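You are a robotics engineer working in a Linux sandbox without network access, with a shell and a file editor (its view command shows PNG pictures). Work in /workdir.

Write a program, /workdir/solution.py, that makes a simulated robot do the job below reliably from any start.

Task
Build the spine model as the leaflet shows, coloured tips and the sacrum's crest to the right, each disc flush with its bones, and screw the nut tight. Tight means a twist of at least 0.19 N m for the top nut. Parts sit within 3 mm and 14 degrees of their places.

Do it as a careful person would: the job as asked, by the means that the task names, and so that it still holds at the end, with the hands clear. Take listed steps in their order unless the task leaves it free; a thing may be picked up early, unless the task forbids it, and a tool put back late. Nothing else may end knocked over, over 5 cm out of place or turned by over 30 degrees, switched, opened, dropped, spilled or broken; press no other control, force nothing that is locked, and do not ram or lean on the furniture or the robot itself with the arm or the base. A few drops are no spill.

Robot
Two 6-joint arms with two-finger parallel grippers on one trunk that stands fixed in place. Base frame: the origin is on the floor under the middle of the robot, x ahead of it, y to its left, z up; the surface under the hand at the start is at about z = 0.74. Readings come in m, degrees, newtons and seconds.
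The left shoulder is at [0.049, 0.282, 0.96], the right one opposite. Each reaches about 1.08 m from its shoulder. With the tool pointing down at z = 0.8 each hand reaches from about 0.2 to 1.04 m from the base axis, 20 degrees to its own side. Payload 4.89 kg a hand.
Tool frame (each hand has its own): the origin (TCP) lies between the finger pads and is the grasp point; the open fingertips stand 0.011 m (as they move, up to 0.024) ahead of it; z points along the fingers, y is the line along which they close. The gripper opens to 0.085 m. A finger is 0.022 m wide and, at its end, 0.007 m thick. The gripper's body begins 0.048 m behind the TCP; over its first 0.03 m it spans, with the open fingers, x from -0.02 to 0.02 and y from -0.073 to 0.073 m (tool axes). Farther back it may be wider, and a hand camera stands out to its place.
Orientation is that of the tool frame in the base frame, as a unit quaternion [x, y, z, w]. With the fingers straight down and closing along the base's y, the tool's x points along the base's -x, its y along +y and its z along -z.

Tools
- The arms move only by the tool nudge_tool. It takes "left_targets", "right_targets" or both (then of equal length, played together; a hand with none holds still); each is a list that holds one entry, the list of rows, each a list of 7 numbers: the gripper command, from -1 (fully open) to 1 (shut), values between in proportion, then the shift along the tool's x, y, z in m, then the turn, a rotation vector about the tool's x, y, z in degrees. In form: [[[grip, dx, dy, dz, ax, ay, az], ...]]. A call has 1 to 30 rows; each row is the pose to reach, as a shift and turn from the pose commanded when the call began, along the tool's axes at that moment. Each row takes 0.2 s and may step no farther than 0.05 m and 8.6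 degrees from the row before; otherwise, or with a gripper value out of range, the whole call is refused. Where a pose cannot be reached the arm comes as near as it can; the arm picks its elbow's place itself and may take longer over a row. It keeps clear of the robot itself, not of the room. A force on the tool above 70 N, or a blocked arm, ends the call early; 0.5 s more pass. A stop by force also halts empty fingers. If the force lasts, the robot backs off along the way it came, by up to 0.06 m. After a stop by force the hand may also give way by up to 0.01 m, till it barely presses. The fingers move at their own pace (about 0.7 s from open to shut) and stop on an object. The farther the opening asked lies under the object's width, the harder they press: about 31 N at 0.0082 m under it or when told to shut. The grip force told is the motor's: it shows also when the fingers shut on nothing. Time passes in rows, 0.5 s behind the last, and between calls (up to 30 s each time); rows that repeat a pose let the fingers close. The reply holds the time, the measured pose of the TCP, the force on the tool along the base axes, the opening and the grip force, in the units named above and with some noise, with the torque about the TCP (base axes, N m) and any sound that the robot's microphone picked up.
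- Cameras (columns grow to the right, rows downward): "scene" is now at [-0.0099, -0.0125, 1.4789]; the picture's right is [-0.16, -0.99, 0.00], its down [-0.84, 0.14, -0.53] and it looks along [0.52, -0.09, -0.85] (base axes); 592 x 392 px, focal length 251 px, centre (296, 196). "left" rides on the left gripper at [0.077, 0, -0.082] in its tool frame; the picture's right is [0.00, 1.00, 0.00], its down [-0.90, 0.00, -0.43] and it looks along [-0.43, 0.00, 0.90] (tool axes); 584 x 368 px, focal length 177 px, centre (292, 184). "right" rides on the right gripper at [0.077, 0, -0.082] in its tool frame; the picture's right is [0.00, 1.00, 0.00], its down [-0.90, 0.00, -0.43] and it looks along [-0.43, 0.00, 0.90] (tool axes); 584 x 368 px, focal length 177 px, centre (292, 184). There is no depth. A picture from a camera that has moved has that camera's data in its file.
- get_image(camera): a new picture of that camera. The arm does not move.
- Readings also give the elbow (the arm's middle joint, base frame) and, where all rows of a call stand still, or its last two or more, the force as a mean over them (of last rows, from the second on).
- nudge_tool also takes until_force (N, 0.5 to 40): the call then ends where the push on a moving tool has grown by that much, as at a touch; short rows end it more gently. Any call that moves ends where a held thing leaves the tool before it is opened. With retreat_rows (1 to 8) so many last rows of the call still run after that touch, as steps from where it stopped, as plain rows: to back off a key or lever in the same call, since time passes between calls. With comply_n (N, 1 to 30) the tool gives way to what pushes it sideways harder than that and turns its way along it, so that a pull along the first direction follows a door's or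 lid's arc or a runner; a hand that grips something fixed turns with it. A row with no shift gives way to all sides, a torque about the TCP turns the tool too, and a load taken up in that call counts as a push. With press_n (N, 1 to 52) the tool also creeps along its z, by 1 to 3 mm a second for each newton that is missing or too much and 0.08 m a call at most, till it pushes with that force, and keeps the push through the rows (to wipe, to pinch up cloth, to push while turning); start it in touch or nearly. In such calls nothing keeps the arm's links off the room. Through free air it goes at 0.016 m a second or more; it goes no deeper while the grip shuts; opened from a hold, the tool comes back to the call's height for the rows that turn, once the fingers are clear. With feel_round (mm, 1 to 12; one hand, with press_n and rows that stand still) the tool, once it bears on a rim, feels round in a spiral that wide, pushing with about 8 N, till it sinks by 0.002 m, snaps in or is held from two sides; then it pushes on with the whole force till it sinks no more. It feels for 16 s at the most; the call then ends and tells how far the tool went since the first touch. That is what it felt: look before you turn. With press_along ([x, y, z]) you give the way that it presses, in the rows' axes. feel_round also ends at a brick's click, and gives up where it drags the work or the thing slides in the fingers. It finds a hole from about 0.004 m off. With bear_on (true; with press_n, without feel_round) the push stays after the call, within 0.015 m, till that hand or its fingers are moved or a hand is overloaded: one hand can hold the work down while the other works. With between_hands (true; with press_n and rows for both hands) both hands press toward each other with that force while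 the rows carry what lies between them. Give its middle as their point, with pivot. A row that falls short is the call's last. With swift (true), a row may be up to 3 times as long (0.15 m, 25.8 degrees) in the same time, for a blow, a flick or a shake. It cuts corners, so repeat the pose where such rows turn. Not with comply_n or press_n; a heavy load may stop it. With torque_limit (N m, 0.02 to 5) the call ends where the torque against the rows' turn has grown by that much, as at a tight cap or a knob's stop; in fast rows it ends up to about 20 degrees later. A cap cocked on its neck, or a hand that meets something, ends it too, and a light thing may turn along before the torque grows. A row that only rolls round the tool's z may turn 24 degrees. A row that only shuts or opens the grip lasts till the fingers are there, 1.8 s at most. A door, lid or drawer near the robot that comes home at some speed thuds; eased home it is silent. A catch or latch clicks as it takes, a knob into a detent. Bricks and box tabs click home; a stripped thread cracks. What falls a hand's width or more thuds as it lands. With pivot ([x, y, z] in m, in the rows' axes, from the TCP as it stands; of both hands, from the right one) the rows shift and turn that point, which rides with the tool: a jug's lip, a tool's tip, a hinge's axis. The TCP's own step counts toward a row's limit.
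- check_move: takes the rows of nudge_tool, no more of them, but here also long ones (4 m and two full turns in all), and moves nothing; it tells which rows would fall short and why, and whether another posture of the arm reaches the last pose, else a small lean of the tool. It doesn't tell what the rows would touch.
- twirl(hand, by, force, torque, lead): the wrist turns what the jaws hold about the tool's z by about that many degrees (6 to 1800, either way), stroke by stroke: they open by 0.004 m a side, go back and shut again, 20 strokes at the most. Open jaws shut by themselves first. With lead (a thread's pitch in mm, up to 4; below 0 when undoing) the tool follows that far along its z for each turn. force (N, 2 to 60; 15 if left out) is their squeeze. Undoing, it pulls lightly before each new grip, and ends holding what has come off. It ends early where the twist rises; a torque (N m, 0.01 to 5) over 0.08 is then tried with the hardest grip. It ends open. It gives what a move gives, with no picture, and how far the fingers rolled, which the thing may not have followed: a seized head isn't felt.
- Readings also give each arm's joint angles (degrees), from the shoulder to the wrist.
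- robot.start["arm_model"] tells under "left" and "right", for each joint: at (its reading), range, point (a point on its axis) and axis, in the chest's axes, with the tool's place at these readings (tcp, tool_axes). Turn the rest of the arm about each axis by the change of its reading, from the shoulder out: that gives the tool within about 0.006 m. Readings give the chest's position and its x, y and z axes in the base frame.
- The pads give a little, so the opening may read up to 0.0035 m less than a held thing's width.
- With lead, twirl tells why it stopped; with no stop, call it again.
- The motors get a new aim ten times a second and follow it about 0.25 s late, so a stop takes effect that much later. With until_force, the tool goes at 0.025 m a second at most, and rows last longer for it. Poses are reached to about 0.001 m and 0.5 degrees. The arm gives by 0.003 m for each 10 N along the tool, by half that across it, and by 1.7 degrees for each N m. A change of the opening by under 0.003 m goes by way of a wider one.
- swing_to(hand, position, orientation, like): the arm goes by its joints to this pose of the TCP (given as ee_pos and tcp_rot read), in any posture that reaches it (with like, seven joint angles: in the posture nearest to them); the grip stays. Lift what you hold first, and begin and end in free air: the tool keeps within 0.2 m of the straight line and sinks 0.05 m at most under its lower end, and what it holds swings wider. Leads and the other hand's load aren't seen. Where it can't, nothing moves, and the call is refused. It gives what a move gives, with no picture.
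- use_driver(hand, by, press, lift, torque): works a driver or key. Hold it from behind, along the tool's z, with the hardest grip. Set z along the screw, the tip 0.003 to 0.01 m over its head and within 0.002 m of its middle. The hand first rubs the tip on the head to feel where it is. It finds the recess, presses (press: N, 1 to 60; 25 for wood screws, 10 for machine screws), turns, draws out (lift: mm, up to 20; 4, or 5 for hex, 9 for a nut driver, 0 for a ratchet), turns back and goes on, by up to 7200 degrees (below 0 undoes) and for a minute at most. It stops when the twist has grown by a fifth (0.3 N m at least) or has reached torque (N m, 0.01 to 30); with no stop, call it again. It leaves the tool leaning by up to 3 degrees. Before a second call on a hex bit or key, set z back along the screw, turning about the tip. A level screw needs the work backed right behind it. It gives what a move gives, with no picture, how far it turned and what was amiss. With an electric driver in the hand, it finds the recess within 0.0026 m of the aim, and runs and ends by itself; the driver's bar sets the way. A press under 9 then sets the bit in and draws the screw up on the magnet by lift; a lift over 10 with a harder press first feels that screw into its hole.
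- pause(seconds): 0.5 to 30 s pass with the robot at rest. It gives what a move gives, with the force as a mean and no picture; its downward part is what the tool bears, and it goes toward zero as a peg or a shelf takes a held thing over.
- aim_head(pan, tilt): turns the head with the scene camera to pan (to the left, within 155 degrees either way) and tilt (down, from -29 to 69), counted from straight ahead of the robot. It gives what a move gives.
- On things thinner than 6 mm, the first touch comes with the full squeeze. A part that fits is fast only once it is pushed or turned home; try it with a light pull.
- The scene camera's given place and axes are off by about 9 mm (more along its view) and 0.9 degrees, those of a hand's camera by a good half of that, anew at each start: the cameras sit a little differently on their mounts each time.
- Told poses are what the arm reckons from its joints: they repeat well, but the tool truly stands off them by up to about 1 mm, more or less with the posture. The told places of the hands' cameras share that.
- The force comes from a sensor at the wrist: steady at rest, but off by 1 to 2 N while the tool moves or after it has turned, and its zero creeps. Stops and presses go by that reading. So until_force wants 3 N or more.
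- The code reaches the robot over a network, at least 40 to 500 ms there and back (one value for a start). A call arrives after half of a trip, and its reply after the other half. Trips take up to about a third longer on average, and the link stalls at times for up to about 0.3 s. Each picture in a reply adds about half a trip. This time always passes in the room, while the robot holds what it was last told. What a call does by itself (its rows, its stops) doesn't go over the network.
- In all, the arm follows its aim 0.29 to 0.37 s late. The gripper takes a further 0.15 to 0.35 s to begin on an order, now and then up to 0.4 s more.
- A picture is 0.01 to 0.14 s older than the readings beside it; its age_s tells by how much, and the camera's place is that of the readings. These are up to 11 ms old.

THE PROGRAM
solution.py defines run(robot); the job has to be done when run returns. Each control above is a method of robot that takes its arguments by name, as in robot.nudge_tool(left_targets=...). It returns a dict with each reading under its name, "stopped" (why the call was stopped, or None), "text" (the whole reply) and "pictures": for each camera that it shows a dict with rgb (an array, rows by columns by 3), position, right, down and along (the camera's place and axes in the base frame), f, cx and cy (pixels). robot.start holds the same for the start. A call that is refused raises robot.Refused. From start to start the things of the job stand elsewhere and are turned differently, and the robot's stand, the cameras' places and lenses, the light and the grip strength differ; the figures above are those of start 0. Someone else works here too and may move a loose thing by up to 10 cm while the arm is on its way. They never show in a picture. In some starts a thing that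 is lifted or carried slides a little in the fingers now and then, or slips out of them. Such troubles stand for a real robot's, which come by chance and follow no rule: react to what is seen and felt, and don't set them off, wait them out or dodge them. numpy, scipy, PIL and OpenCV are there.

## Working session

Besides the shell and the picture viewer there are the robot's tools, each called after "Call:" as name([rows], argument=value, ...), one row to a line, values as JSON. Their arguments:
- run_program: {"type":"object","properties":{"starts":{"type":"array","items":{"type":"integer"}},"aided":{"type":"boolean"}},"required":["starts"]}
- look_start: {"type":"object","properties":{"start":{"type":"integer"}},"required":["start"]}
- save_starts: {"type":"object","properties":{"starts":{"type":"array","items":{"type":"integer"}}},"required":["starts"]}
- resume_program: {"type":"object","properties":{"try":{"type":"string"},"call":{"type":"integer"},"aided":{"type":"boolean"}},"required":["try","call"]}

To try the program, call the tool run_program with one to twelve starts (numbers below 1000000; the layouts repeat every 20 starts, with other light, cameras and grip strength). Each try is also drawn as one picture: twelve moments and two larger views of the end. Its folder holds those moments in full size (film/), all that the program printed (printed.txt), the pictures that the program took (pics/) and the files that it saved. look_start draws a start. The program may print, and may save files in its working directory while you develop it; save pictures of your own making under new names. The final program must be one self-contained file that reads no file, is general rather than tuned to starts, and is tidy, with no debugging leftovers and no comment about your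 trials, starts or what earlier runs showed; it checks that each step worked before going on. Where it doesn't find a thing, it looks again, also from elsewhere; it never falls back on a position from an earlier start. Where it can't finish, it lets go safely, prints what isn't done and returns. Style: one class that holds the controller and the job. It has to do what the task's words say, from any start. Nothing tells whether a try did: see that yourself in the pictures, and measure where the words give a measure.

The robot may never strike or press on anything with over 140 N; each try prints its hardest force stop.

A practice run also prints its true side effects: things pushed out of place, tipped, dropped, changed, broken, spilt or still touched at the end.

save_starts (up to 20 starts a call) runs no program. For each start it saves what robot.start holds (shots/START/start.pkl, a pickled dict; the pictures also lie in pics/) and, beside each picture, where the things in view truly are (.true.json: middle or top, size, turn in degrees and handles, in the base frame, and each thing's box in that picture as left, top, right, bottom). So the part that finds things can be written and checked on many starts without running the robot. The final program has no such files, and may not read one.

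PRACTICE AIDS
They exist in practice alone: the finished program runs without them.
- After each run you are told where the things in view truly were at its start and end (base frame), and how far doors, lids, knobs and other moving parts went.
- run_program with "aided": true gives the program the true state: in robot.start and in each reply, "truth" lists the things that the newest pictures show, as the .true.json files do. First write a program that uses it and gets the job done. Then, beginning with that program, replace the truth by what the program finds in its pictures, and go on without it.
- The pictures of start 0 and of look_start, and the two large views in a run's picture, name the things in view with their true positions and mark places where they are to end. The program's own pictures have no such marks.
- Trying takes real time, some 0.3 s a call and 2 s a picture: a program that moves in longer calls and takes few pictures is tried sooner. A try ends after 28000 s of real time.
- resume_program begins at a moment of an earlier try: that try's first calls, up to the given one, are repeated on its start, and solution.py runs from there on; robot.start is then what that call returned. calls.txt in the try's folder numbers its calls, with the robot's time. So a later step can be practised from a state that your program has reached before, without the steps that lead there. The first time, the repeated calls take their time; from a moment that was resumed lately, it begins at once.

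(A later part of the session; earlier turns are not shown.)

```bash
cd /workdir && cat src/a_geometry.py src/b_shapes.py
```

```text
"""Builds the lower spine model on its rod stand and tightens the top nut.

Things are found by their colours and then measured by fitting their outlines to the hand cameras'
pictures.  Poses are 4 x 4 matrices in metres; the shapes are written down in millimetres.
"""
import re
from collections import Counter
from contextlib import suppress
from functools import lru_cache
from itertools import islice, product
from types import SimpleNamespace as Record

import cv2
import numpy as np
from scipy.spatial import ConvexHull, cKDTree
from scipy.spatial.transform import Rotation

MM = 0.001
UP = np.array([0.0, 0.0, 1.0])


# ---------------------------------------------------------------------------------- geometry

def shift(*offset):
    pose = np.eye(4)
    pose[:3, 3] = np.ravel(offset)
    return pose


def spin(degrees):
    """The turn by a rotation vector."""
    pose = np.eye(4)
    pose[:3, :3] = cv2.Rodrigues(np.radians(np.array(degrees, float)))[0]
    return pose


def turn(axis, degrees):
    return spin(np.eye(3)["xyz".index(axis)] * degrees)


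def lying(tilt, side):
    """The turn that tilts a thing so that its side in this direction comes up."""
    return turn("y", -tilt) @ turn("z", -side)


def turn_of(pose):
    return Rotation.from_matrix(pose[:3, :3]).as_rotvec(degrees=True)


def at(pose, position):
    """The same orientation at another position."""
    pose = pose.copy()
    pose[:3, 3] = position
    return pose


def inverse(pose):
    return np.linalg.inv(pose)


def apply(pose, points):
    return points @ pose[:3, :3].T + pose[:3, 3]


def length(vectors):
    return np.linalg.norm(vectors, axis=-1)


def tilt_of(pose):
    return np.degrees(np.arccos(np.clip(pose[2, 2], -1, 1)))


def yaw_of(pose):
    return np.degrees(np.arctan2(pose[1, 0] - pose[0, 1], pose[0, 0] + pose[1, 1]))


def levelled(pose, height):
    return at(turn("z", yaw_of(pose)), [pose[0, 3], pose[1, 3], height])


def apart(first, second):
    """How far two hand poses differ, heights aside, in metres."""
    return length((first - second)[:2, 3]) + 0.1 * length((first - second)[:3, :3].ravel())


def paced(poses):
    """Thins a dense row of poses out to steps that the arm takes in one row each."""
    poses = np.array(poses)
    steps = np.diff(poses, axis=0)
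    turns = np.degrees(length(steps[:, :3, :3].reshape(-1, 9)) / np.sqrt(2))
    sizes = np.maximum(length(steps[:, :3, 3]) / 0.047, turns / 8.3)
    if sizes.sum() < 0.01:
        return []
    kept, run = [], 0.0
    for pose, size in zip(poses, sizes):
        if run + size > 1:
            kept.append(pose)
            run = 0.0
        run += size
    return kept + [poses[-1]] * 2


def grid(*axes):
    return np.stack(np.meshgrid(*axes, indexing="ij"), -1).astype(float)


def points_of(*axes):
    return grid(*axes).reshape(-1, len(axes))


def box_round(points):
    return np.array([points.min(0), points.max(0)])


def box_gap(boxes, points):
    """The least distance from any point to any box, below zero inside."""
    beyond = np.maximum(boxes[:, :1] - points, points - boxes[:, 1:])
    return (length(beyond.clip(0)) + beyond.max(-1).clip(None, 0)).min(initial=1.0)


# ------------------------------------------------------------------------------ arms and hands

SIDES = {"left": 1, "right": -1}
SHOULDER = np.array([0.06, 0.42, 0.96])
UPPER_ARM, FOREARM, WRIST_OFFSET, WRIST_LINK, HAND_LENGTH = 0.425, 0.392, 0.134, 0.1, 0.242
JOINT_RANGES = np.array([[-165, -90, 14, -60, 20, -170], [165, 107, 158, 268, 160, 170]])
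DOWN = np.diag([-1.0, 1.0, -1.0, 1.0])
PARKED = {"left": at(DOWN, [0.53, 0.58, 1.15]), "right": at(DOWN, [0.45, -0.72, 1.15])}
WIDE_OPEN = 0.085
LENS = np.array([0.077, 0.0, -0.082])
CAMERA = shift(0.080, 0, -0.100) @ turn("y", -25.5)
CAMERA_BOX = np.array([[[-13, -13, -13], [13, 13, 13]]]) * MM


def leaning(heading, lean):
    """Fingers down, then swung towards the heading by the lean, which brings the camera on top."""
    return turn("z", heading + 180) @ turn("y", lean) @ DOWN


def fingertip(width):
    """How far the fingertips stand ahead of the tool's origin at an opening."""
    return np.sqrt(0.05715 ** 2 - (width / 2 - 0.0049) ** 2) - 0.0327


@lru_cache(None)
def hand_boxes(width):
    tip, y = fingertip(width) / MM, width / 2 / MM
    finger = np.array([[[-11, y, tip - 38], [11, y + 7, tip]],
                       [[-8, y, tip - 38], [8, y + 13, tip - 8]],
                       [[-20, y, -74], [20, y + 16, tip - 38]],
                       [[-14, y, -100], [14, y + 31, tip - 45]],
                       [[-14, y, -100], [14, 63 + y / 4, tip - 76]]])
    body = [[[-20, -38, -74], [20, 38, -48]], [[-30, -38, -100], [30, 38, -74]],
            [[-38, -38, -200], [38, 38, -100]], [[-57, -40, -122], [-30, 40, -84]],
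            [[37, -13, -125], [66, 13, -103]]]
    return np.sort(np.r_[finger, finger * [1, -1, 1], body], axis=1) * MM


@lru_cache(None)
def hand_corners(width):
    return np.concatenate([points_of(*np.linspace(*box, 3).T) for box in hand_boxes(width)])


BULGES = np.r_[hand_corners(0)[hand_corners(0)[:, 2] < -0.08], apply(CAMERA, points_of(*CAMERA_BOX[0].T))]


def mirrored(hand, pose):
    flip = np.diag([1.0, SIDES[hand], 1.0, 1.0])
    return flip @ pose @ flip


def joints_for(hand, tool, slack=0):
    """Joint angles of the elbow-up posture, or None where the pose is out of range."""
    tool = mirrored(hand, tool)
    x, y, z = tool[:3, 3] - HAND_LENGTH * tool[:3, 2] - SHOULDER
    radius = np.hypot(x, y)
    if radius < 1.4 * WRIST_OFFSET:
        return None
    pan = -np.arctan2(y, x) - np.arcsin(WRIST_OFFSET / radius)
    rest = turn("z", np.degrees(pan)) @ tool @ DOWN
    pitch = np.arctan2(rest[0, 2], rest[2, 2])
    x = np.sqrt(radius ** 2 - WRIST_OFFSET ** 2) - WRIST_LINK * np.cos(pitch)
    z += WRIST_LINK * np.sin(pitch)
    bend = (x * x + z * z - UPPER_ARM ** 2 - FOREARM ** 2) / (2 * UPPER_ARM * FOREARM)
    elbow = np.arccos(np.clip(bend, -1, 1))
    lift = np.arctan2(x, z) - np.arctan2(FOREARM * np.sin(elbow), UPPER_ARM + FOREARM * bend)
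    joints = np.degrees([pan, lift, elbow, lift + elbow - pitch, np.arccos(rest[1, 2].clip(-1, 1)),
                         np.arctan2(rest[1, 0], rest[1, 1])])
    beyond = np.maximum(JOINT_RANGES[0] - joints, joints - JOINT_RANGES[1])
    return joints if beyond.max() < slack else None


def posture(hand, joints):
    """The tool's pose and the axes of the links, as pairs of end points."""
    pan, lift, elbow, pitch, swivel, roll = joints
    plane = at(turn("z", -pan), SHOULDER)
    across = plane[:3, 1]
    upper, fore, link = ((plane @ turn("y", angle))[:3, 2]
                         for angle in (lift, lift + elbow, lift + elbow - pitch + 90))
    bend = SHOULDER + UPPER_ARM * upper
    first = bend + FOREARM * fore
    second = first - WRIST_OFFSET * across
    third = second + WRIST_LINK * link
    tool = plane @ turn("y", lift + elbow - pitch) @ turn("x", swivel - 90) @ turn("z", roll) @ DOWN
    along = tool[:3, 2]
    links = np.array([[SHOULDER - 0.138 * across, bend - 0.138 * across], [bend, first],
                      [first + 0.025 * across, second], [second - 0.025 * link, third],
                      [third - 0.025 * along, third + 0.08 * along]])
    return mirrored(hand, at(tool, third + HAND_LENGTH * along)), links * [1, SIDES[hand], 1]


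def lifted(hand, pose, height):
    """The pose raised straight towards a height, as far as the arm reaches."""
    while pose[2, 3] < height - MM:
        higher = shift(UP * min(0.02, height - pose[2, 3])) @ pose
        if joints_for(hand, higher) is None:
            break
        pose = higher
    return pose


def sweep(hand, start, goal, straight):
    """Poses at evenly changing joint angles, if wanted with their positions on the straight line."""
    joints = [joints_for(hand, pose, slack=180) for pose in (start, goal)]
    poses = np.array([posture(hand, angles)[0] for angles in np.linspace(*joints, 80)])
    if straight:
        poses[:, :3, 3] = np.linspace(start[:3, 3], goal[:3, 3], 80)
    return poses


@lru_cache(None)
def parked_arm(hand):
    """Points round the arm that waits while the other one works."""
    links = posture(hand, joints_for(hand, PARKED[hand]))[1]
    centres = [*np.linspace(links[:, 0], links[:, 1], 8).reshape(-1, 3), PARKED[hand][:3, 3] + UP * 0.06]
    return np.concatenate([ball(centre, 0.09) for centre in centres])


def link_gap(links, points):
    spans = links[:, 1:] - links[:, :1]
    arms = points - links[:, :1]
    share = ((arms * spans).sum(-1) / (spans ** 2).sum(-1)).clip(0, 1)
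    return length(arms - share[..., None] * spans).min(initial=1.0) - 0.055


# ------------------------------------------------------------------------------------ shapes
# A part's origin is the middle of its hole's lower end; its x axis points to the tip or crest.

def ball(centre, radii, count=40):
    index = np.arange(count) + 0.5
    z = 1 - 2 * index / count
    across = np.sqrt(1 - z * z)
    return centre + np.c_[across * np.cos(2.4 * index), across * np.sin(2.4 * index), z] * radii


def bar(start, end, radius):
    return np.r_[ball(start, radius), ball(end, radius)]


def oval(z, a, b, x=0.0, front=2.0, back=None, count=40):
    angle = np.arange(count) * 2 * np.pi / count
    cos, sin = np.cos(angle), np.sin(angle)
    power = 2 / np.where(cos > 0, back or front, front)
    return np.c_[x + a * np.sign(cos) * abs(cos) ** power, b * np.sign(sin) * abs(sin) ** power,
                 np.full(count, z)]


def oblong(z, a, b, x=0.0, y=0.0, cuts=1):
    corners = np.array([[a, -b], [a, b], [-a, b], [-a, -b], [a, -b]], float) + [x, y]
    sides = [np.linspace(p, q, cuts, endpoint=False) for p, q in zip(corners, corners[1:])]
    return np.c_[np.concatenate(sides), np.full(4 * cuts, z)]


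def loft(rings):
    return [np.r_[lower, upper] for lower, upper in zip(rings, rings[1:])]


def blade(profile, half):
    return np.array([[x, y, z] for x, z in profile for y in (-half, half)], float)


def make_shape(name, layers, marks, **facts):
    """Each layer holds (colour, convex piece) that share an outline; marks are (colour, loop)."""
    vertices = []

    def enter(colour, points):
        first = sum(map(len, vertices))
        vertices.append(points * MM)
        return Record(colour=colour, index=np.arange(first, first + len(points)))

    layers = [[enter(*piece) for piece in layer] for layer in layers]
    marks = [enter(*mark) for mark in marks]
    return Record(name=name, layers=layers, marks=marks, vertices=np.concatenate(vertices), **facts)


def make_part(name, pieces, height, hole, grips, yaws=(0,), rests=()):
    """Adds the skin's points, and probes by colour; the last piece is the one to look out for.

    Yaws are the right turns on the rod, rests the ways it may lie other than upright."""
    low, high = box_round(np.concatenate([piece for _, piece in pieces]))
    lattice = points_of(*(np.arange(a + 0.1, b, 1.5) for a, b in zip(low, high)))
    faces = [ConvexHull(piece).equations for _, piece in pieces]
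    depths = np.array([-(lattice @ face[:, :3].T + face[:, 3]).max(1) for face in faces])
    depth, paint = depths.max(0), np.array([colour for colour, _ in pieces])[depths.argmax(0)]
    fine_skin = lattice[(depth > -0.3) & (depth < 1.2)] * MM
    skin = fine_skin[np.unique(fine_skin // 0.004, axis=0, return_index=True)[1]]
    chance = np.random.default_rng(0)
    probes = {colour: chance.permutation(lattice[(paint == colour) & (abs(depth - 2) < 1)])[:60] * MM
              for colour, _ in pieces}
    marks = [("hole", hole + [0, 0, height]), ("hole", hole[::-1])]
    return make_shape(name, [pieces], marks, height=height * MM, skin=skin, fine_skin=fine_skin,
                      probes=probes, cue=pieces[-1][0], boxes=np.array([[low, high]]) * MM, grips=grips,
                      yaws=yaws, rests=[lying(*rest) for rest in rests])


def grip(centre, width, heading, lean, depth, off=0.0, cost=0.0, slope=0.0, rest=(0, 0)):
    """A way to hold a part: its centre lies `depth` behind the fingertips and `off` the pads' middle.

    The rest is how the part is put down from this grip: upright, or a step nearer to that."""
    tool = shift(np.array(centre) * MM) @ turn("y", -slope) @ leaning(heading, lean)
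    tool = tool @ shift(off * MM, 0, depth * MM - fingertip(width * MM))
    return Record(tool=tool, width=width * MM, centre=np.array(centre) * MM, lean=lean, cost=cost,
                  rests=[lying(*rest)], kind=(width, heading, lean), exact=True)


def makeshifts(part):
    """Grips worked out for a part that lies awkwardly, good enough to carry it to a free place."""
    middle = part.shape.skin.mean(0)
    rests = [np.eye(4), *part.shape.rests, at(part.pose, 0)]
    for heading, lean, roll in product(range(0, 360, 15), (0, 20, 40, -20, -40), (0, 20, -20)):
        frame = at(inverse(part.pose) @ leaning(heading, lean) @ turn("x", roll), middle)
        skin = apply(inverse(frame), part.shape.fine_skin)
        for depth in (-0.02, -0.01, 0.003, 0.012):
            options = []
            for off in np.arange(-0.024, 0.025, 0.008):
                beyond = np.maximum(abs(skin[:, 0] - off) - 0.011, skin[:, 2] - depth)
                inner, pinched = skin[beyond < -4 * MM], skin[beyond < 0]
                if len(inner) > 100:
                    low, high = box_round(pinched)[:, 1]
                    left, right = (pinched[abs(pinched[:, 1] - y) < MM].mean(0) for y in (low, high))
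                    skew = length((left - right)[::2]) / (high - low)
                    taper = (high - low - np.ptp(inner[:, 1])) / 0.008
                    cost = 10 * skew + 20 * taper + 50 * length(left + right)
                    options += [(cost, off, high - low, (left + right) / 2)] * int(high - low < 0.07)
            for cost, off, width, centre in sorted(options)[:2]:
                if cost < 18:
                    yield Record(tool=frame @ shift(off, centre[1], depth - fingertip(width)), width=width,
                                 centre=apply(frame, centre), cost=cost + abs(roll) / 20, rests=rests,
                                 kind=heading % 180 // 30, exact=False)


def righting(width, *steps):
    """Grips across a fallen part, with the camera to either side; leans count from its top to its tip."""
    return [grip([x, 0, z], width, 90 + 90 * side, lean * side, depth, off * side,
                 cost=1 + tilt / 12, rest=(tilt, 0))
            for x, z, lean, depth, off, tilt in steps for side in (1, -1)]


SQUARE_HOLE = oblong(0, 4.16, 4.16)


def vertebra(colour, a, b, x, span):
    body = loft([oval(z, a * f, b * f, x, 2.2, 2.62)
                 for z, f in [(0, 1), (2.6, 1.05), (13, 0.93), (23.4, 1.05), (26, 1)]])
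    side = [bar([-3, 13.8, 15.6], [10.4, 13.8, 15.6], 5), bar([10.4, 13.8, 15.6], [20, 0, 13], 5.1),
            bar([6, 15, 16.3], [9.9, span, 17.2], 3.7), ball([9.9, span, 17.2], 4.6),
            ball([13.9, 15, 21.6], [5.4, 4, 9.4]), ball([18.2, 8.9, 7.4], [4.7, 3.5, 6.1])]
    arch = side + [piece * [1, -1, 1] for piece in side]
    arch.append(blade([(19, 7.1), (32.9, 5), (32.9, 18.6), (19, 19.4)], 2.7))
    tip = blade([(32.9, 3.4), (44, 3.4), (47, 6.1), (47, 15), (43, 17.8), (32.9, 19.4)], 3.5)
    behind = [x + a, 0, 0]
    pieces = [("bone", piece) for piece in body + [piece + behind for piece in arch]]
    grips = [grip([x, 0, 16], 2.03 * b, 0, lean, 9) for lean in (48, 25, 0, -20)]
    grips += [grip([x, 0, z], 2.03 * b, 180, lean, 8, cost=0.5)
              for lean, z in [(51, 21), (25, 18), (0, 16), (-25, 16)]]
    grips += righting(2.03 * b, (x, 20, 38, 8, 0, 0), (x, 7, 130, 8, 0, 90), (x, 10, 173, 9, 0, 173))
    return make_part(colour + " vertebra", pieces + [(colour, tip + behind)], 26, SQUARE_HOLE, grips,
                     rests=[(90, 0), (173, 0)])


def disc(colour):
    rings = [oval(z, 16.55 - inset, 23.15 - inset, 0, 2.25)
             for z, inset in [(0, 0.95), (1.5, 0), (8.5, 0), (10, 0.95)]]
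    grips = [grip([0, 0, 5], width, heading, lean, depth, off, cost)
             for heading, width, cost in [(90, 33, 0), (-90, 33, 0), (0, 46, 2), (180, 46, 2)]
             for lean, depth, off in [(48, 2.7, 8), (25, 2.1, 6), (0, 4, 0), (-25, 2.1, -6)]]
    grips += righting(46, (0, 5, 90, 5, 0, 45))
    return make_part(colour + " disc", [(colour, np.concatenate(rings))], 10, SQUARE_HOLE, grips,
                     yaws=(0, 180), rests=[(90, 0)])


def sacrum():
    sections = [(0, 13.4, 16.1, 1.9), (14, 13.1, 23.8, 2.7), (28, 13.7, 31.2, 3.4),
                (40, 16, 42.7, 3.3), (45, 18.7, 47.4, 4.4), (53.2, 19.8, 50.2, 2.6),
                (60, 17.3, 42, 0.6)]
    body = loft([oval(*section, 2.08, 2.16) for section in sections])
    crest = blade([(8, 5.4), (20.1, 7.2), (32.2, 29.2), (32.5, 47.5), (26.4, 52.7), (14, 51.6)], 3.5)
    grips = [grip([8.3, 0, 36], 48, heading, lean, 10, slope=5)
             for heading, lean in product((90, -90), (48, 25, 0, -25))]
    grips += [grip([x, 0, z], 7, 180, lean, 0, cost=2)
              for x, z, lean in [(31, 34, 48), (33.5, 31, 25), (35, 24, 0)]]
    grips += righting(7, (25, 36, 85, 0, 0, 82), (27, 34, 130, 0, 0, 82), (35, 50, 180, 0, 0, 180))
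    grips += [grip([2, 0, 30], 60, 90 * side, lean * way, 2,
                   cost=cost, slope=90, rest=(tilt, up * side * way))
              for lean, tilt, up, cost in [(80, 88, -45, 10), (32, 75, -148, 18)]
              for side, way in product((1, -1), repeat=2)]
    return make_part("sacrum", [("bone", piece) for piece in body + [crest]], 60, SQUARE_HOLE, grips,
                     rests=[(82, 0), (180, 0), (149, 180), (75, 148), (75, -148)])


def top_nut():
    collar = np.r_[oval(0, 8, 8), oval(4, 8, 8)]
    wheel = np.concatenate([oval(z, r, r) for z, r in [(4, 12), (5, 12.7), (14, 12.7), (15, 12)]])
    grips = [grip([0, 0, 10], 25.6, heading, lean, 4 - abs(lean) / 15)
             for heading, lean in product(range(0, 360, 45), (0, 25, -25))]
    grips += righting(25.6, (0, 10, 45, 0.5, 0, 0), (0, 10, 135, 0.5, -5, 90), (0, 10, 180, 3.5, 0, 180))
    return make_part("top nut", [("brass", collar), ("brass", wheel)], 15, oval(0, 3.2, 3.2), grips,
                     yaws=range(0, 360, 90), rests=[(90, 0), (180, 0)])


def rod_stand():
    """Its origin lies under the rod, with the x axis to the right as seen from the label."""
    plate = np.concatenate([oblong(z, 74.8 - inset, 55 - inset, 12)
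                            for z, inset in [(0, 2), (2.3, 0), (15.7, 0), (18, 2)]])
    rod = loft([oblong(z, 3.95, 3.95) for z in np.linspace(18, 252, 6)])
    rod.append(np.concatenate([oval(z, r, r) for z, r in [(252, 2.8), (269, 2.8), (270, 1.8)]]))
    skin = [oblong(z, 4, 4) for z in np.linspace(18, 270, 64)] + [oblong(17, 75, 55, 12, cuts=30)]
    skin.append(points_of(np.arange(-53, 80, 10), np.arange(-45, 50, 10), [18]))
    probes = {"white": oblong(18, 68, 45, 12, cuts=12) * MM, "mat": oblong(0, 90, 70, 12, cuts=12) * MM}
    return make_shape("stand", [[("white", plate)], [("any", piece) for piece in rod]],
                      [("any", oblong(18.3, 37.6, 8.9, 12, -40))], skin=np.concatenate(skin) * MM,
                      probes=probes, cue="white", rests=(),
                      boxes=np.array([box_round(plate), box_round(np.concatenate(rod))]) * MM)


TABLE_HEIGHT, BOARD_THICKNESS, BOARD_HALF = 0.74, 0.009, np.array([0.17, 0.3])
PLATE_TOP, SQUARE_TOP, ROD_TOP = 0.018, 0.252, 0.27
BOARD = make_shape("board", [], [("mat", oblong(-1.6, *BOARD_HALF / MM, cuts=20))])
BOARD_PEG = np.concatenate([oblong(z, 4, 4, 100, 140) for z in (4, 8, 12)]) * MM
STAND = rod_stand()
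SACRUM, TEAL_DISC, RED_DISC, NUT = sacrum(), disc("teal"), disc("red"), top_nut()
LEAFLET = [SACRUM,
           TEAL_DISC, vertebra("red", 16.85, 25.1, -1.7, 42.4),
           RED_DISC, vertebra("orange", 16.4, 23.95, -4.7, 39.6),
           TEAL_DISC, vertebra("yellow", 16.0, 22.85, -5.6, 43.8),
           TEAL_DISC, vertebra("green", 15.3, 21.9, -3.7, 37.9),
           TEAL_DISC, vertebra("blue", 14.8, 20.4, 0.3, 33.6),
           NUT]
```

```bash
cd /workdir && cat src/c_vision.py src/d_search.py src/z_debug.py
```

```text
# ------------------------------------------------------------------------------------ vision

# Hue and its spread in degrees, least and most saturation.
PAINTS = {"mat": (150, 25, 0.11, 0.25), "teal": (188, 12, 0.3, 0.6), "bone": (48, 22, 0.13, 0.33),
          "brass": (45, 10, 0.58, 1), "red": (3, 10, 0.42, 1), "orange": (27, 8, 0.5, 1),
          "yellow": (51, 8, 0.5, 1), "green": (131, 15, 0.4, 1), "blue": (220, 12, 0.45, 1),
          "white": (0, 1000, 0, 0.05)}
MAT_TINT = np.array([0.856, 1.0, 0.93])


def likeness(rgb, colour):
    """How well white-balanced pixels match a paint, from 0 to 1."""
    hue, spread, least, most = PAINTS[colour]
    h, s, v = cv2.split(cv2.cvtColor(np.maximum(rgb, 0), cv2.COLOR_RGB2HSV))
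    off = (((h - hue + 180) % 360 - 180) / spread) ** 4
    off += (np.maximum(least - s, 0) / (0.3 * least + 1e-6)) ** 2
    off += (np.maximum(s - most, 0) / 0.06) ** 2
    return np.exp(-np.minimum(off, 30)) * np.clip(v / 15 - 1, 0, 1)


def eye(view):
    return view.told @ view.mount.pose


def project(view, points):
    """Pixels and camera coordinates of points in the base frame."""
    seen = apply(inverse(eye(view)), points)
    return seen[..., :2] / np.maximum(seen[..., 2:], MM) * view.focal + view.centre, seen


def sample(image, pixels, kind=cv2.INTER_LINEAR):
    return cv2.remap(image, np.float32(pixels), None, kind)


def framed(view, pixels, margin=4):
    rows, columns = view.rgb.shape[:2]
    return ((pixels > margin) & (pixels < [columns - 1 - margin, rows - 1 - margin])).all(-1)


def unhidden(view, points, thing=None):
    """Which points no box of the view's screens hides: the hand's, and other things' than this one."""
    free = np.ones(len(points), bool)
    for shape, pose, boxes in view.screens:
        if thing and shape is thing.shape and length((thing.pose - pose)[:3, 3]) < 0.03:
            continue
        origin = apply(inverse(pose), eye(view)[:3, 3])
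        rays = apply(inverse(pose), points) - origin + 1e-9
        steps = (boxes - origin)[:, :, None] / rays
        enter, leave = steps.min(1).max(-1), steps.max(1).min(-1)
        free &= ~((enter.clip(0) < leave) & ((leave if shape else enter) < 1)).any(0)
    return free


def outline(view, thing, coarse=False):
    """Points of the thing's visible outline and marks, with their normals in the picture.

    A coarse outline keeps to the first layer."""
    shape, spacing = thing.shape, 6.0 if thing.shape is BOARD else 2.0
    points = apply(thing.pose, shape.vertices)
    pixels, seen = project(view, points)
    ahead = seen[:, 2] > 0.02
    if not (ahead & framed(view, pixels)).any():
        return None
    found = []
    for layer in shape.layers[:1 if coarse else None] + [shape.marks]:
        loops = []
        for piece in layer:
            index = piece.index
            if layer is shape.marks:
                a, b, c = seen[index[np.arange(3) * len(index) // 3]]
                normal = np.cross(b - a, c - a)
                if -normal @ a > (0.4 if piece.colour == "hole" else 0) * length(normal) * length(a):
                    loops.append((piece.colour, index[::-1]))
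            elif ahead[index].all():
                hull = cv2.convexHull(np.float32(pixels[index]), returnPoints=False)
                loops.append((piece.colour, index[hull[:, 0]]))
        if not loops:
            continue
        first = np.concatenate([loop for _, loop in loops])
        second = np.concatenate([np.roll(loop, -1) for _, loop in loops])
        colours = np.concatenate([[colour] * len(loop) for colour, loop in loops])
        sides = pixels[second] - pixels[first]
        sizes = length(sides) * (ahead[first] & ahead[second])
        ends = np.cumsum(sizes)
        marks = np.arange(spacing / 2, ends[-1], spacing)
        side = np.searchsorted(ends, marks)
        share = 1 - ((ends[side] - marks) / sizes[side])[:, None]
        first, second = first[side], second[side]
        spots = pixels[first] + sides[side] * share
        normals = sides[side, ::-1] / sizes[side, None] * [1, -1]
        share = share * seen[first, 2:] / (share * seen[first, 2:] + (1 - share) * seen[second, 2:])
        places = points[first] * (1 - share) + points[second] * share
        keep = framed(view, spots)
        if layer is not shape.marks and keep.any():
            corner = spots[keep].min(0) - 4
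            mask = np.zeros(np.int32((spots[keep].max(0) + 4 - corner) * 3)[::-1], np.uint8)
            for _, loop in loops:
                cv2.fillConvexPoly(mask, np.int32((pixels[loop] - corner) * 48), 1, shift=4)
            for step in (0.5, 2.5):
                column, row = np.int32((spots + normals * step - corner)[keep] * 3 + 0.5).T
                keep[keep] = mask[row, column] == 0
        keep[keep] = unhidden(view, places[keep], thing)
        found.append((places[keep], spots[keep], normals[keep], colours[side][keep]))
    if sum(len(places) for places, *_ in found) < 8:
        return None
    places, spots, normals, colours = map(np.concatenate, zip(*found))
    return Record(places=places, spots=spots, normals=normals, colours=colours)


def find_edges(view, line, reach):
    """The offset in pixels from each outline point to the best edge near it, and its weight."""
    steps = np.arange(-reach - 2, reach + 2.01, 0.25)
    across = line.spots[:, None] + line.normals[:, None] * steps[:, None]
    along = line.normals[:, None, ::-1] * [1, -1]
    profile = sum(sample(view.rgb, across + along * k, cv2.INTER_CUBIC) for k in (-0.7, 0, 0.7)) / 3
    bright = profile.max(2)
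    contrast = length(profile[:, 10:-4] - profile[:, 4:-10]) / (bright[:, 7:-7] + 30)
    suits = np.ones_like(contrast)
    for colour in set(line.colours) - {"any"}:
        rows = line.colours == colour
        if colour == "hole":
            suits[rows] = abs(3 - 3 * bright[rows, :-14] / (bright[rows, 14:].clip(0) + 1)).clip(0, 1)
        else:
            like = likeness(profile[rows], colour)
            suits[rows] = (0.3 + 0.7 * like[:, :-14]) * (1 - 0.6 * like[:, 14:])
    peaks = (contrast[:, 1:-1] >= contrast[:, 2:]) & (contrast[:, 1:-1] >= contrast[:, :-2])
    merit = (contrast ** 2 / (contrast ** 2 + 0.12 ** 2) * suits)[:, 1:-1] * peaks
    steps = steps[8:-8]
    best = (merit * np.sqrt(contrast[:, 1:-1]) * np.exp(-0.5 * (steps / reach) ** 2)).argmax(1)
    rows = np.arange(len(best))
    before, peak, after = (contrast[rows, best + k] for k in range(3))
    fine = np.clip((before - after) / np.minimum(before - 2 * peak + after, -1e-9), -1, 1)
    return steps[best] + fine / 8, merit[rows, best]


def fit(views, freedoms, reaches=(4, 3, 2, 1.5, 1.5)):
    """Moves things and camera mounts till the outlines meet the edges in the pictures.

    Each freedom is (thing or mount, how far it may be off in mm and degrees): along and about the
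    base's axes for a thing, the camera's for a mount."""
    stiffness = 1 / np.concatenate([np.array(spread, float) for _, spread in freedoms]) ** 2
    moved = np.zeros(len(stiffness))
    slots = {id(item): np.arange(6 * k, 6 * k + 6) for k, (item, _) in enumerate(freedoms)}
    things = [item for item, _ in freedoms if hasattr(item, "shape")]
    for reach in reaches:
        matrix, pull = np.diag(stiffness), -stiffness * moved
        for view, thing in product(views, things):
            line = outline(view, thing, coarse=reach > 4)
            if line is None:
                continue
            offsets, weights = find_edges(view, line, reach)
            weights = weights / (1 + (4 * offsets / reach) ** 2) / 0.7 ** 2
            seen = project(view, line.places)[1]
            slope = np.c_[line.normals, -(line.normals * seen[:, :2]).sum(1) / seen[:, 2]]
            slope *= view.focal / seen[:, 2:]
            blocks = [(thing, slope @ eye(view)[:3, :3].T, line.places - thing.pose[:3, 3])]
            if id(view.mount) in slots:
                blocks.append((view.mount, -slope, seen))
            rates = np.hstack([np.c_[g * MM, np.radians(np.cross(arm, g))] for _, g, arm in blocks])
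            slot = np.concatenate([slots[id(item)] for item, _, _ in blocks])
            matrix[np.ix_(slot, slot)] += rates.T * weights @ rates
            pull[slot] += rates.T @ (weights * offsets)
        change = np.linalg.solve(matrix, pull)
        moved += change
        for item, _ in freedoms:
            step = change[slots[id(item)]]
            item.pose = at(spin(step[3:]) @ item.pose, item.pose[:3, 3] + step[:3] * MM)


def support(views, thing):
    """How much of the thing's outline and hole lies on edges, and how many points of it are seen."""
    rim, hole = [], []
    for view in views:
        line = outline(view, thing)
        if line is not None:
            offsets, weights = find_edges(view, line, 3)
            votes = np.minimum(weights * 2, 1) * np.exp(-(offsets / 1.2) ** 2)
            rim.extend(votes[line.colours != "hole"])
            hole.extend(votes[line.colours == "hole"])
    weight = 0.3 * len(rim) / max(len(hole), 8)
    return (sum(rim) + weight * sum(hole)) / max(len(rim) + weight * len(hole), 1), len(rim)


def thing_at(shape, pose):
    return Record(shape=shape, pose=pose, doubted=False)


def read_at(view, image, points):
    """An image's values where points show in the view, and which of them the hand leaves in sight."""
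    pixels, seen = project(view, points)
    shown = sample(view.sight, pixels) * (seen[..., 2] > 0.02)
    return sample(image, pixels) * shown, shown


def painted(views, colour, points):
    """How well points match a paint, on average over the views that show them."""
    total, count = 0.0, 0.3
    for view in views:
        if colour not in view.maps:
            view.maps[colour] = likeness(cv2.GaussianBlur(view.rgb, (0, 0), 0.7), colour)
        values, shown = read_at(view, view.maps[colour], points)
        total, count = total + values, count + shown
    return np.float32(total / count)


def paint_match(views, shape, poses):
    """How well the shape's colours show at each of many poses."""
    scores = [painted(views, colour, probes @ poses[:, :3, :3].swapaxes(1, 2) + poses[:, None, :3, 3])
              for colour, probes in shape.probes.items()]
    return np.prod([score.mean(1) for score in scores], axis=0) ** (1 / len(scores))


def develop(view):
    view.rgb = np.float32(view.raw * (1.0 if view.mount.gain is None else view.mount.gain))
    view.maps = {}


def balance(views, board=None):
    """Sets one camera's white balance by the mat, or without a board by the table's brightest parts."""
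    if board:
        axes = (np.arange(0.03 - half, half - 0.03, 0.01) for half in BOARD_HALF)
        points = apply(board.pose, grid(*axes, [0]))
    else:
        points = grid(np.arange(0.2, 1, 0.01), np.arange(-0.7, 0.7, 0.01), [TABLE_HEIGHT])
    colours = []
    for view in views:
        smooth = cv2.blur(np.float32(view.raw), (3, 3))
        channels = [read_at(view, channel, points[:, :, 0]) for channel in cv2.split(smooth)]
        colours.extend(np.stack([values[shown > 0.99] + 1 for values, shown in channels], 1))
    if not colours:
        return
    colours = np.array(colours)
    if not board:
        colours = colours[colours.min(1) >= np.percentile(colours.min(1), 88)]
    for view in views:
        view.mount.gain = (MAT_TINT if board else 1) / np.median(colours / colours[:, 1:2], axis=0)
        develop(view)


def overlap(part, other):
    """Whether the middle of one thing lies well inside the other."""
    middle = apply(inverse(other.pose) @ part.pose, part.shape.skin.mean(0))
    return length(middle - other.shape.skin.mean(0)) < 0.02


def is_gone(views, thing):
    """Whether the views show the thing's place well, but not the thing."""
    score, count = support(views, thing)
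    if count < (150 if thing.shape is STAND else 40) or score >= 0.3:
        return False
    copy = thing_at(thing.shape, thing.pose)
    fit(views, [(copy, (1, 1, 0.5, 0.05, 0.05, 1))], (3, 2))
    return support(views, copy)[0] < 0.3


def find_board(views):
    """The pose at which the green mat fills most of the board's oblong, and that share."""
    step, best = 0.005, (0.0, None)
    plan = grid(np.arange(0, 1.2, step), np.arange(-0.9, 0.9, step), [TABLE_HEIGHT + BOARD_THICKNESS])
    for yaw in range(-24, 25, 3):
        points = apply(turn("z", yaw), plan[:, :, 0])
        cover = cv2.blur(painted(views, "mat", points), np.int32(2 * BOARD_HALF[::-1] / step))
        cover = cv2.GaussianBlur(cover, (0, 0), 2)
        peak = np.unravel_index(cover.argmax(), cover.shape)
        if cover[peak] > best[0]:
            best = cover[peak], at(turn("z", yaw), points[peak])
    return best


def find_leaflet(views, board, aside):
    """Points on a leaflet that leans behind the board: on the plane where the views' print agrees."""
    greys = [np.log(view.rgb.mean(2) + 5) for view in views]
    prints = [np.tanh(8 * (cv2.GaussianBlur(grey, (0, 0), 1.2) - cv2.GaussianBlur(grey, (0, 0), 3)))
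              for grey in greys]

    def agreement(pose, half):
        patch = apply(pose, grid([0], np.arange(-half, half, 0.004), np.arange(0.01, 0.2, 0.004))[0])
        seen = [read_at(view, image, patch)[0] for view, image in zip(views, prints)]
        return (sum(seen) ** 2 - sum(image ** 2 for image in seen)).sum()

    planes = (board.pose @ shift(x, aside, -BOARD_THICKNESS) @ turn("z", yaw) @ turn("y", 25)
              for x, yaw in product(np.arange(0.16, 0.31, 0.004), range(-15, 16, 3)))
    plane = max(planes, key=lambda pose: agreement(pose, 0.11))
    planes = [plane @ shift(0, y, 0) for y in np.arange(-0.15, 0.15, 0.01)]
    plane = max(planes, key=lambda pose: agreement(pose, 0.2))
    return apply(plane, points_of([0], np.linspace(-0.24, 0.24, 33), np.arange(0, 0.3, 0.014)))


def spot(views, shape, board, rests, least=0.4):
    """Rough poses of the shape: one for each likely blob of its telling colour."""
    step, chance = 0.003, np.random.default_rng(0)
    cue = shape.probes[shape.cue]
    middle, size = cue.mean(0), cue.std(0)[:2].mean() / step
    plan = apply(board.pose, grid(np.arange(-0.3, 0.33, step), np.arange(-0.55, 0.45, step), [0])[:, :, 0])
    for rest in rests:
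        points = plan + UP * (apply(rest, middle)[2] - apply(rest, shape.vertices)[:, 2].min())
        cover = painted(views, shape.cue, points)
        blobs = cv2.GaussianBlur(cover, (0, 0), size) - cv2.GaussianBlur(cover, (0, 0), 2.5 * size)
        peaks = (blobs == cv2.dilate(blobs, np.ones((9, 9)))) & (blobs > 0.06)
        for place in points[peaks][np.argsort(-blobs[peaks])[:8]]:
            poses = np.array([at(turn("z", yaw) @ rest, place) for yaw in range(0, 360, 10)])
            for scale in (1, 1, 0.7, 0.5, 0.3, 0):
                scores = paint_match(views, shape, poses @ shift(-middle))
                best = poses[scores.argmax()]
                if scores.max() < 0.25:
                    break
                noise = chance.normal(size=(120, 6)) * scale * [4, 4, 2, 3, 3, 8]
                noise[0] = 0
                poses = np.array([at(spin(n[3:]) @ best, best[:3, 3] + n[:3] * MM) for n in noise])
            if scores.max() > least:
                yield best @ shift(-middle)


FREE = (5, 5, 5, 10, 10, 10)
FLAT = (8, 8, 0.1, 0.05, 0.05, 10)
UNTILTED = (2, 2, 1, 0.02, 0.02, 2)


def floor_under(board, points):
    on_board = (abs(apply(inverse(board.pose), points)[:, :2]) < BOARD_HALF + MM).all(1)
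    return board.pose[2, 3] - BOARD_THICKNESS * ~on_board


def measure(views, shape, rough, board):
    """Fits the shape from a rough pose, both lying flat and tilted, and keeps the likeliest fit."""
    middle = shape.probes[shape.cue].mean(0)
    fits = []

    def swung(pose, yaw):
        pivot = shift(apply(pose, middle))
        return pivot @ turn("z", yaw) @ inverse(pivot) @ pose

    def attempt(pose, spread, wide=shape is STAND):
        thing = thing_at(shape, pose)
        fit(views, [(thing, spread)], (10, 8, 8, 6, 5, 5, 3, 2, 1.5) if wide else (5, 4, 3, 3, 2, 1.5))
        points = apply(thing.pose, shape.vertices)
        floor = floor_under(board, points)
        sunk = max(floor.min() - points[:, 2].min() - MM, 0)
        doubt = 0 if spread is FLAT else 0.03 if np.ptp(floor) else 0.08
        thing.score = support(views, thing)[0] - doubt - 30 * sunk
        fits.append(thing)
        fits.sort(key=lambda entry: -entry.score)

    flat = levelled(rough, floor_under(board, rough[None, :3, 3])[0])
    if tilt_of(rough) < 40:
        attempt(flat, FLAT)
        if shape in (SACRUM, STAND):
            attempt(swung(flat, 180), FLAT)
    if shape is STAND:
        return fits[0]
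    for pose in [rough] + [thing.pose for thing in fits]:
        attempt(pose, FREE)
    for yaw in (0, 180, 60, -60, 120, -120):
        if tilt_of(rough) > 40 and 0.1 < fits[0].score < 0.55:
            attempt(swung(rough, yaw), FREE, wide=True)
    if shape is NUT and 40 < tilt_of(fits[0].pose) < 140:
        attempt(swung(fits[0].pose, 180), FREE, wide=True)
    reached = 0.18
    while reached + 0.02 < fits[0].score < 0.55:
        reached = fits[0].score
        attempt(fits[0].pose, FREE, wide=True)
    best = fits[0]
    if shape is NUT and 30 < tilt_of(best.pose) < 150:  # it is round: its x axis is taken to point up
        best.pose = best.pose @ turn("z", np.degrees(np.arctan2(best.pose[2, 1], best.pose[2, 0])))
    if shape in (TEAL_DISC, RED_DISC) and tilt_of(best.pose) > 90:  # its two faces are alike
        best.pose = best.pose @ shift(UP * shape.height) @ turn("x", 180)
    return best




import pickle, time, traceback
class Recorder:
    def __init__(s, robot):
        s.r = robot; s.Refused = robot.Refused; s.start = robot.start; s.f = open('rec.pkl', 'wb'); s.put('start', {}, robot.start)
    def put(s, name, kw, out):
        out = dict(out)
        out['pictures'] = {c: {**p, 'rgb': cv2.imencode('.png', p['rgb'])[1]} for c, p in out.get('pictures', {}).items()}
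        who = [f.name for f in traceback.extract_stack() if f.filename == __file__]
        pickle.dump((name, kw, out, who), s.f); s.f.flush()
    def __getattr__(s, name):
        def call(**kw):
            try: out = getattr(s.r, name)(**kw)
            except s.r.Refused as e:
                s.put(name, kw, {'refused': str(e)}); raise
            s.put(name, kw, out); return out
        return call
def run(robot):
    try: SpineBuilder(Recorder(robot)).run()
    except Exception: print(traceback.format_exc()[-900:])
```

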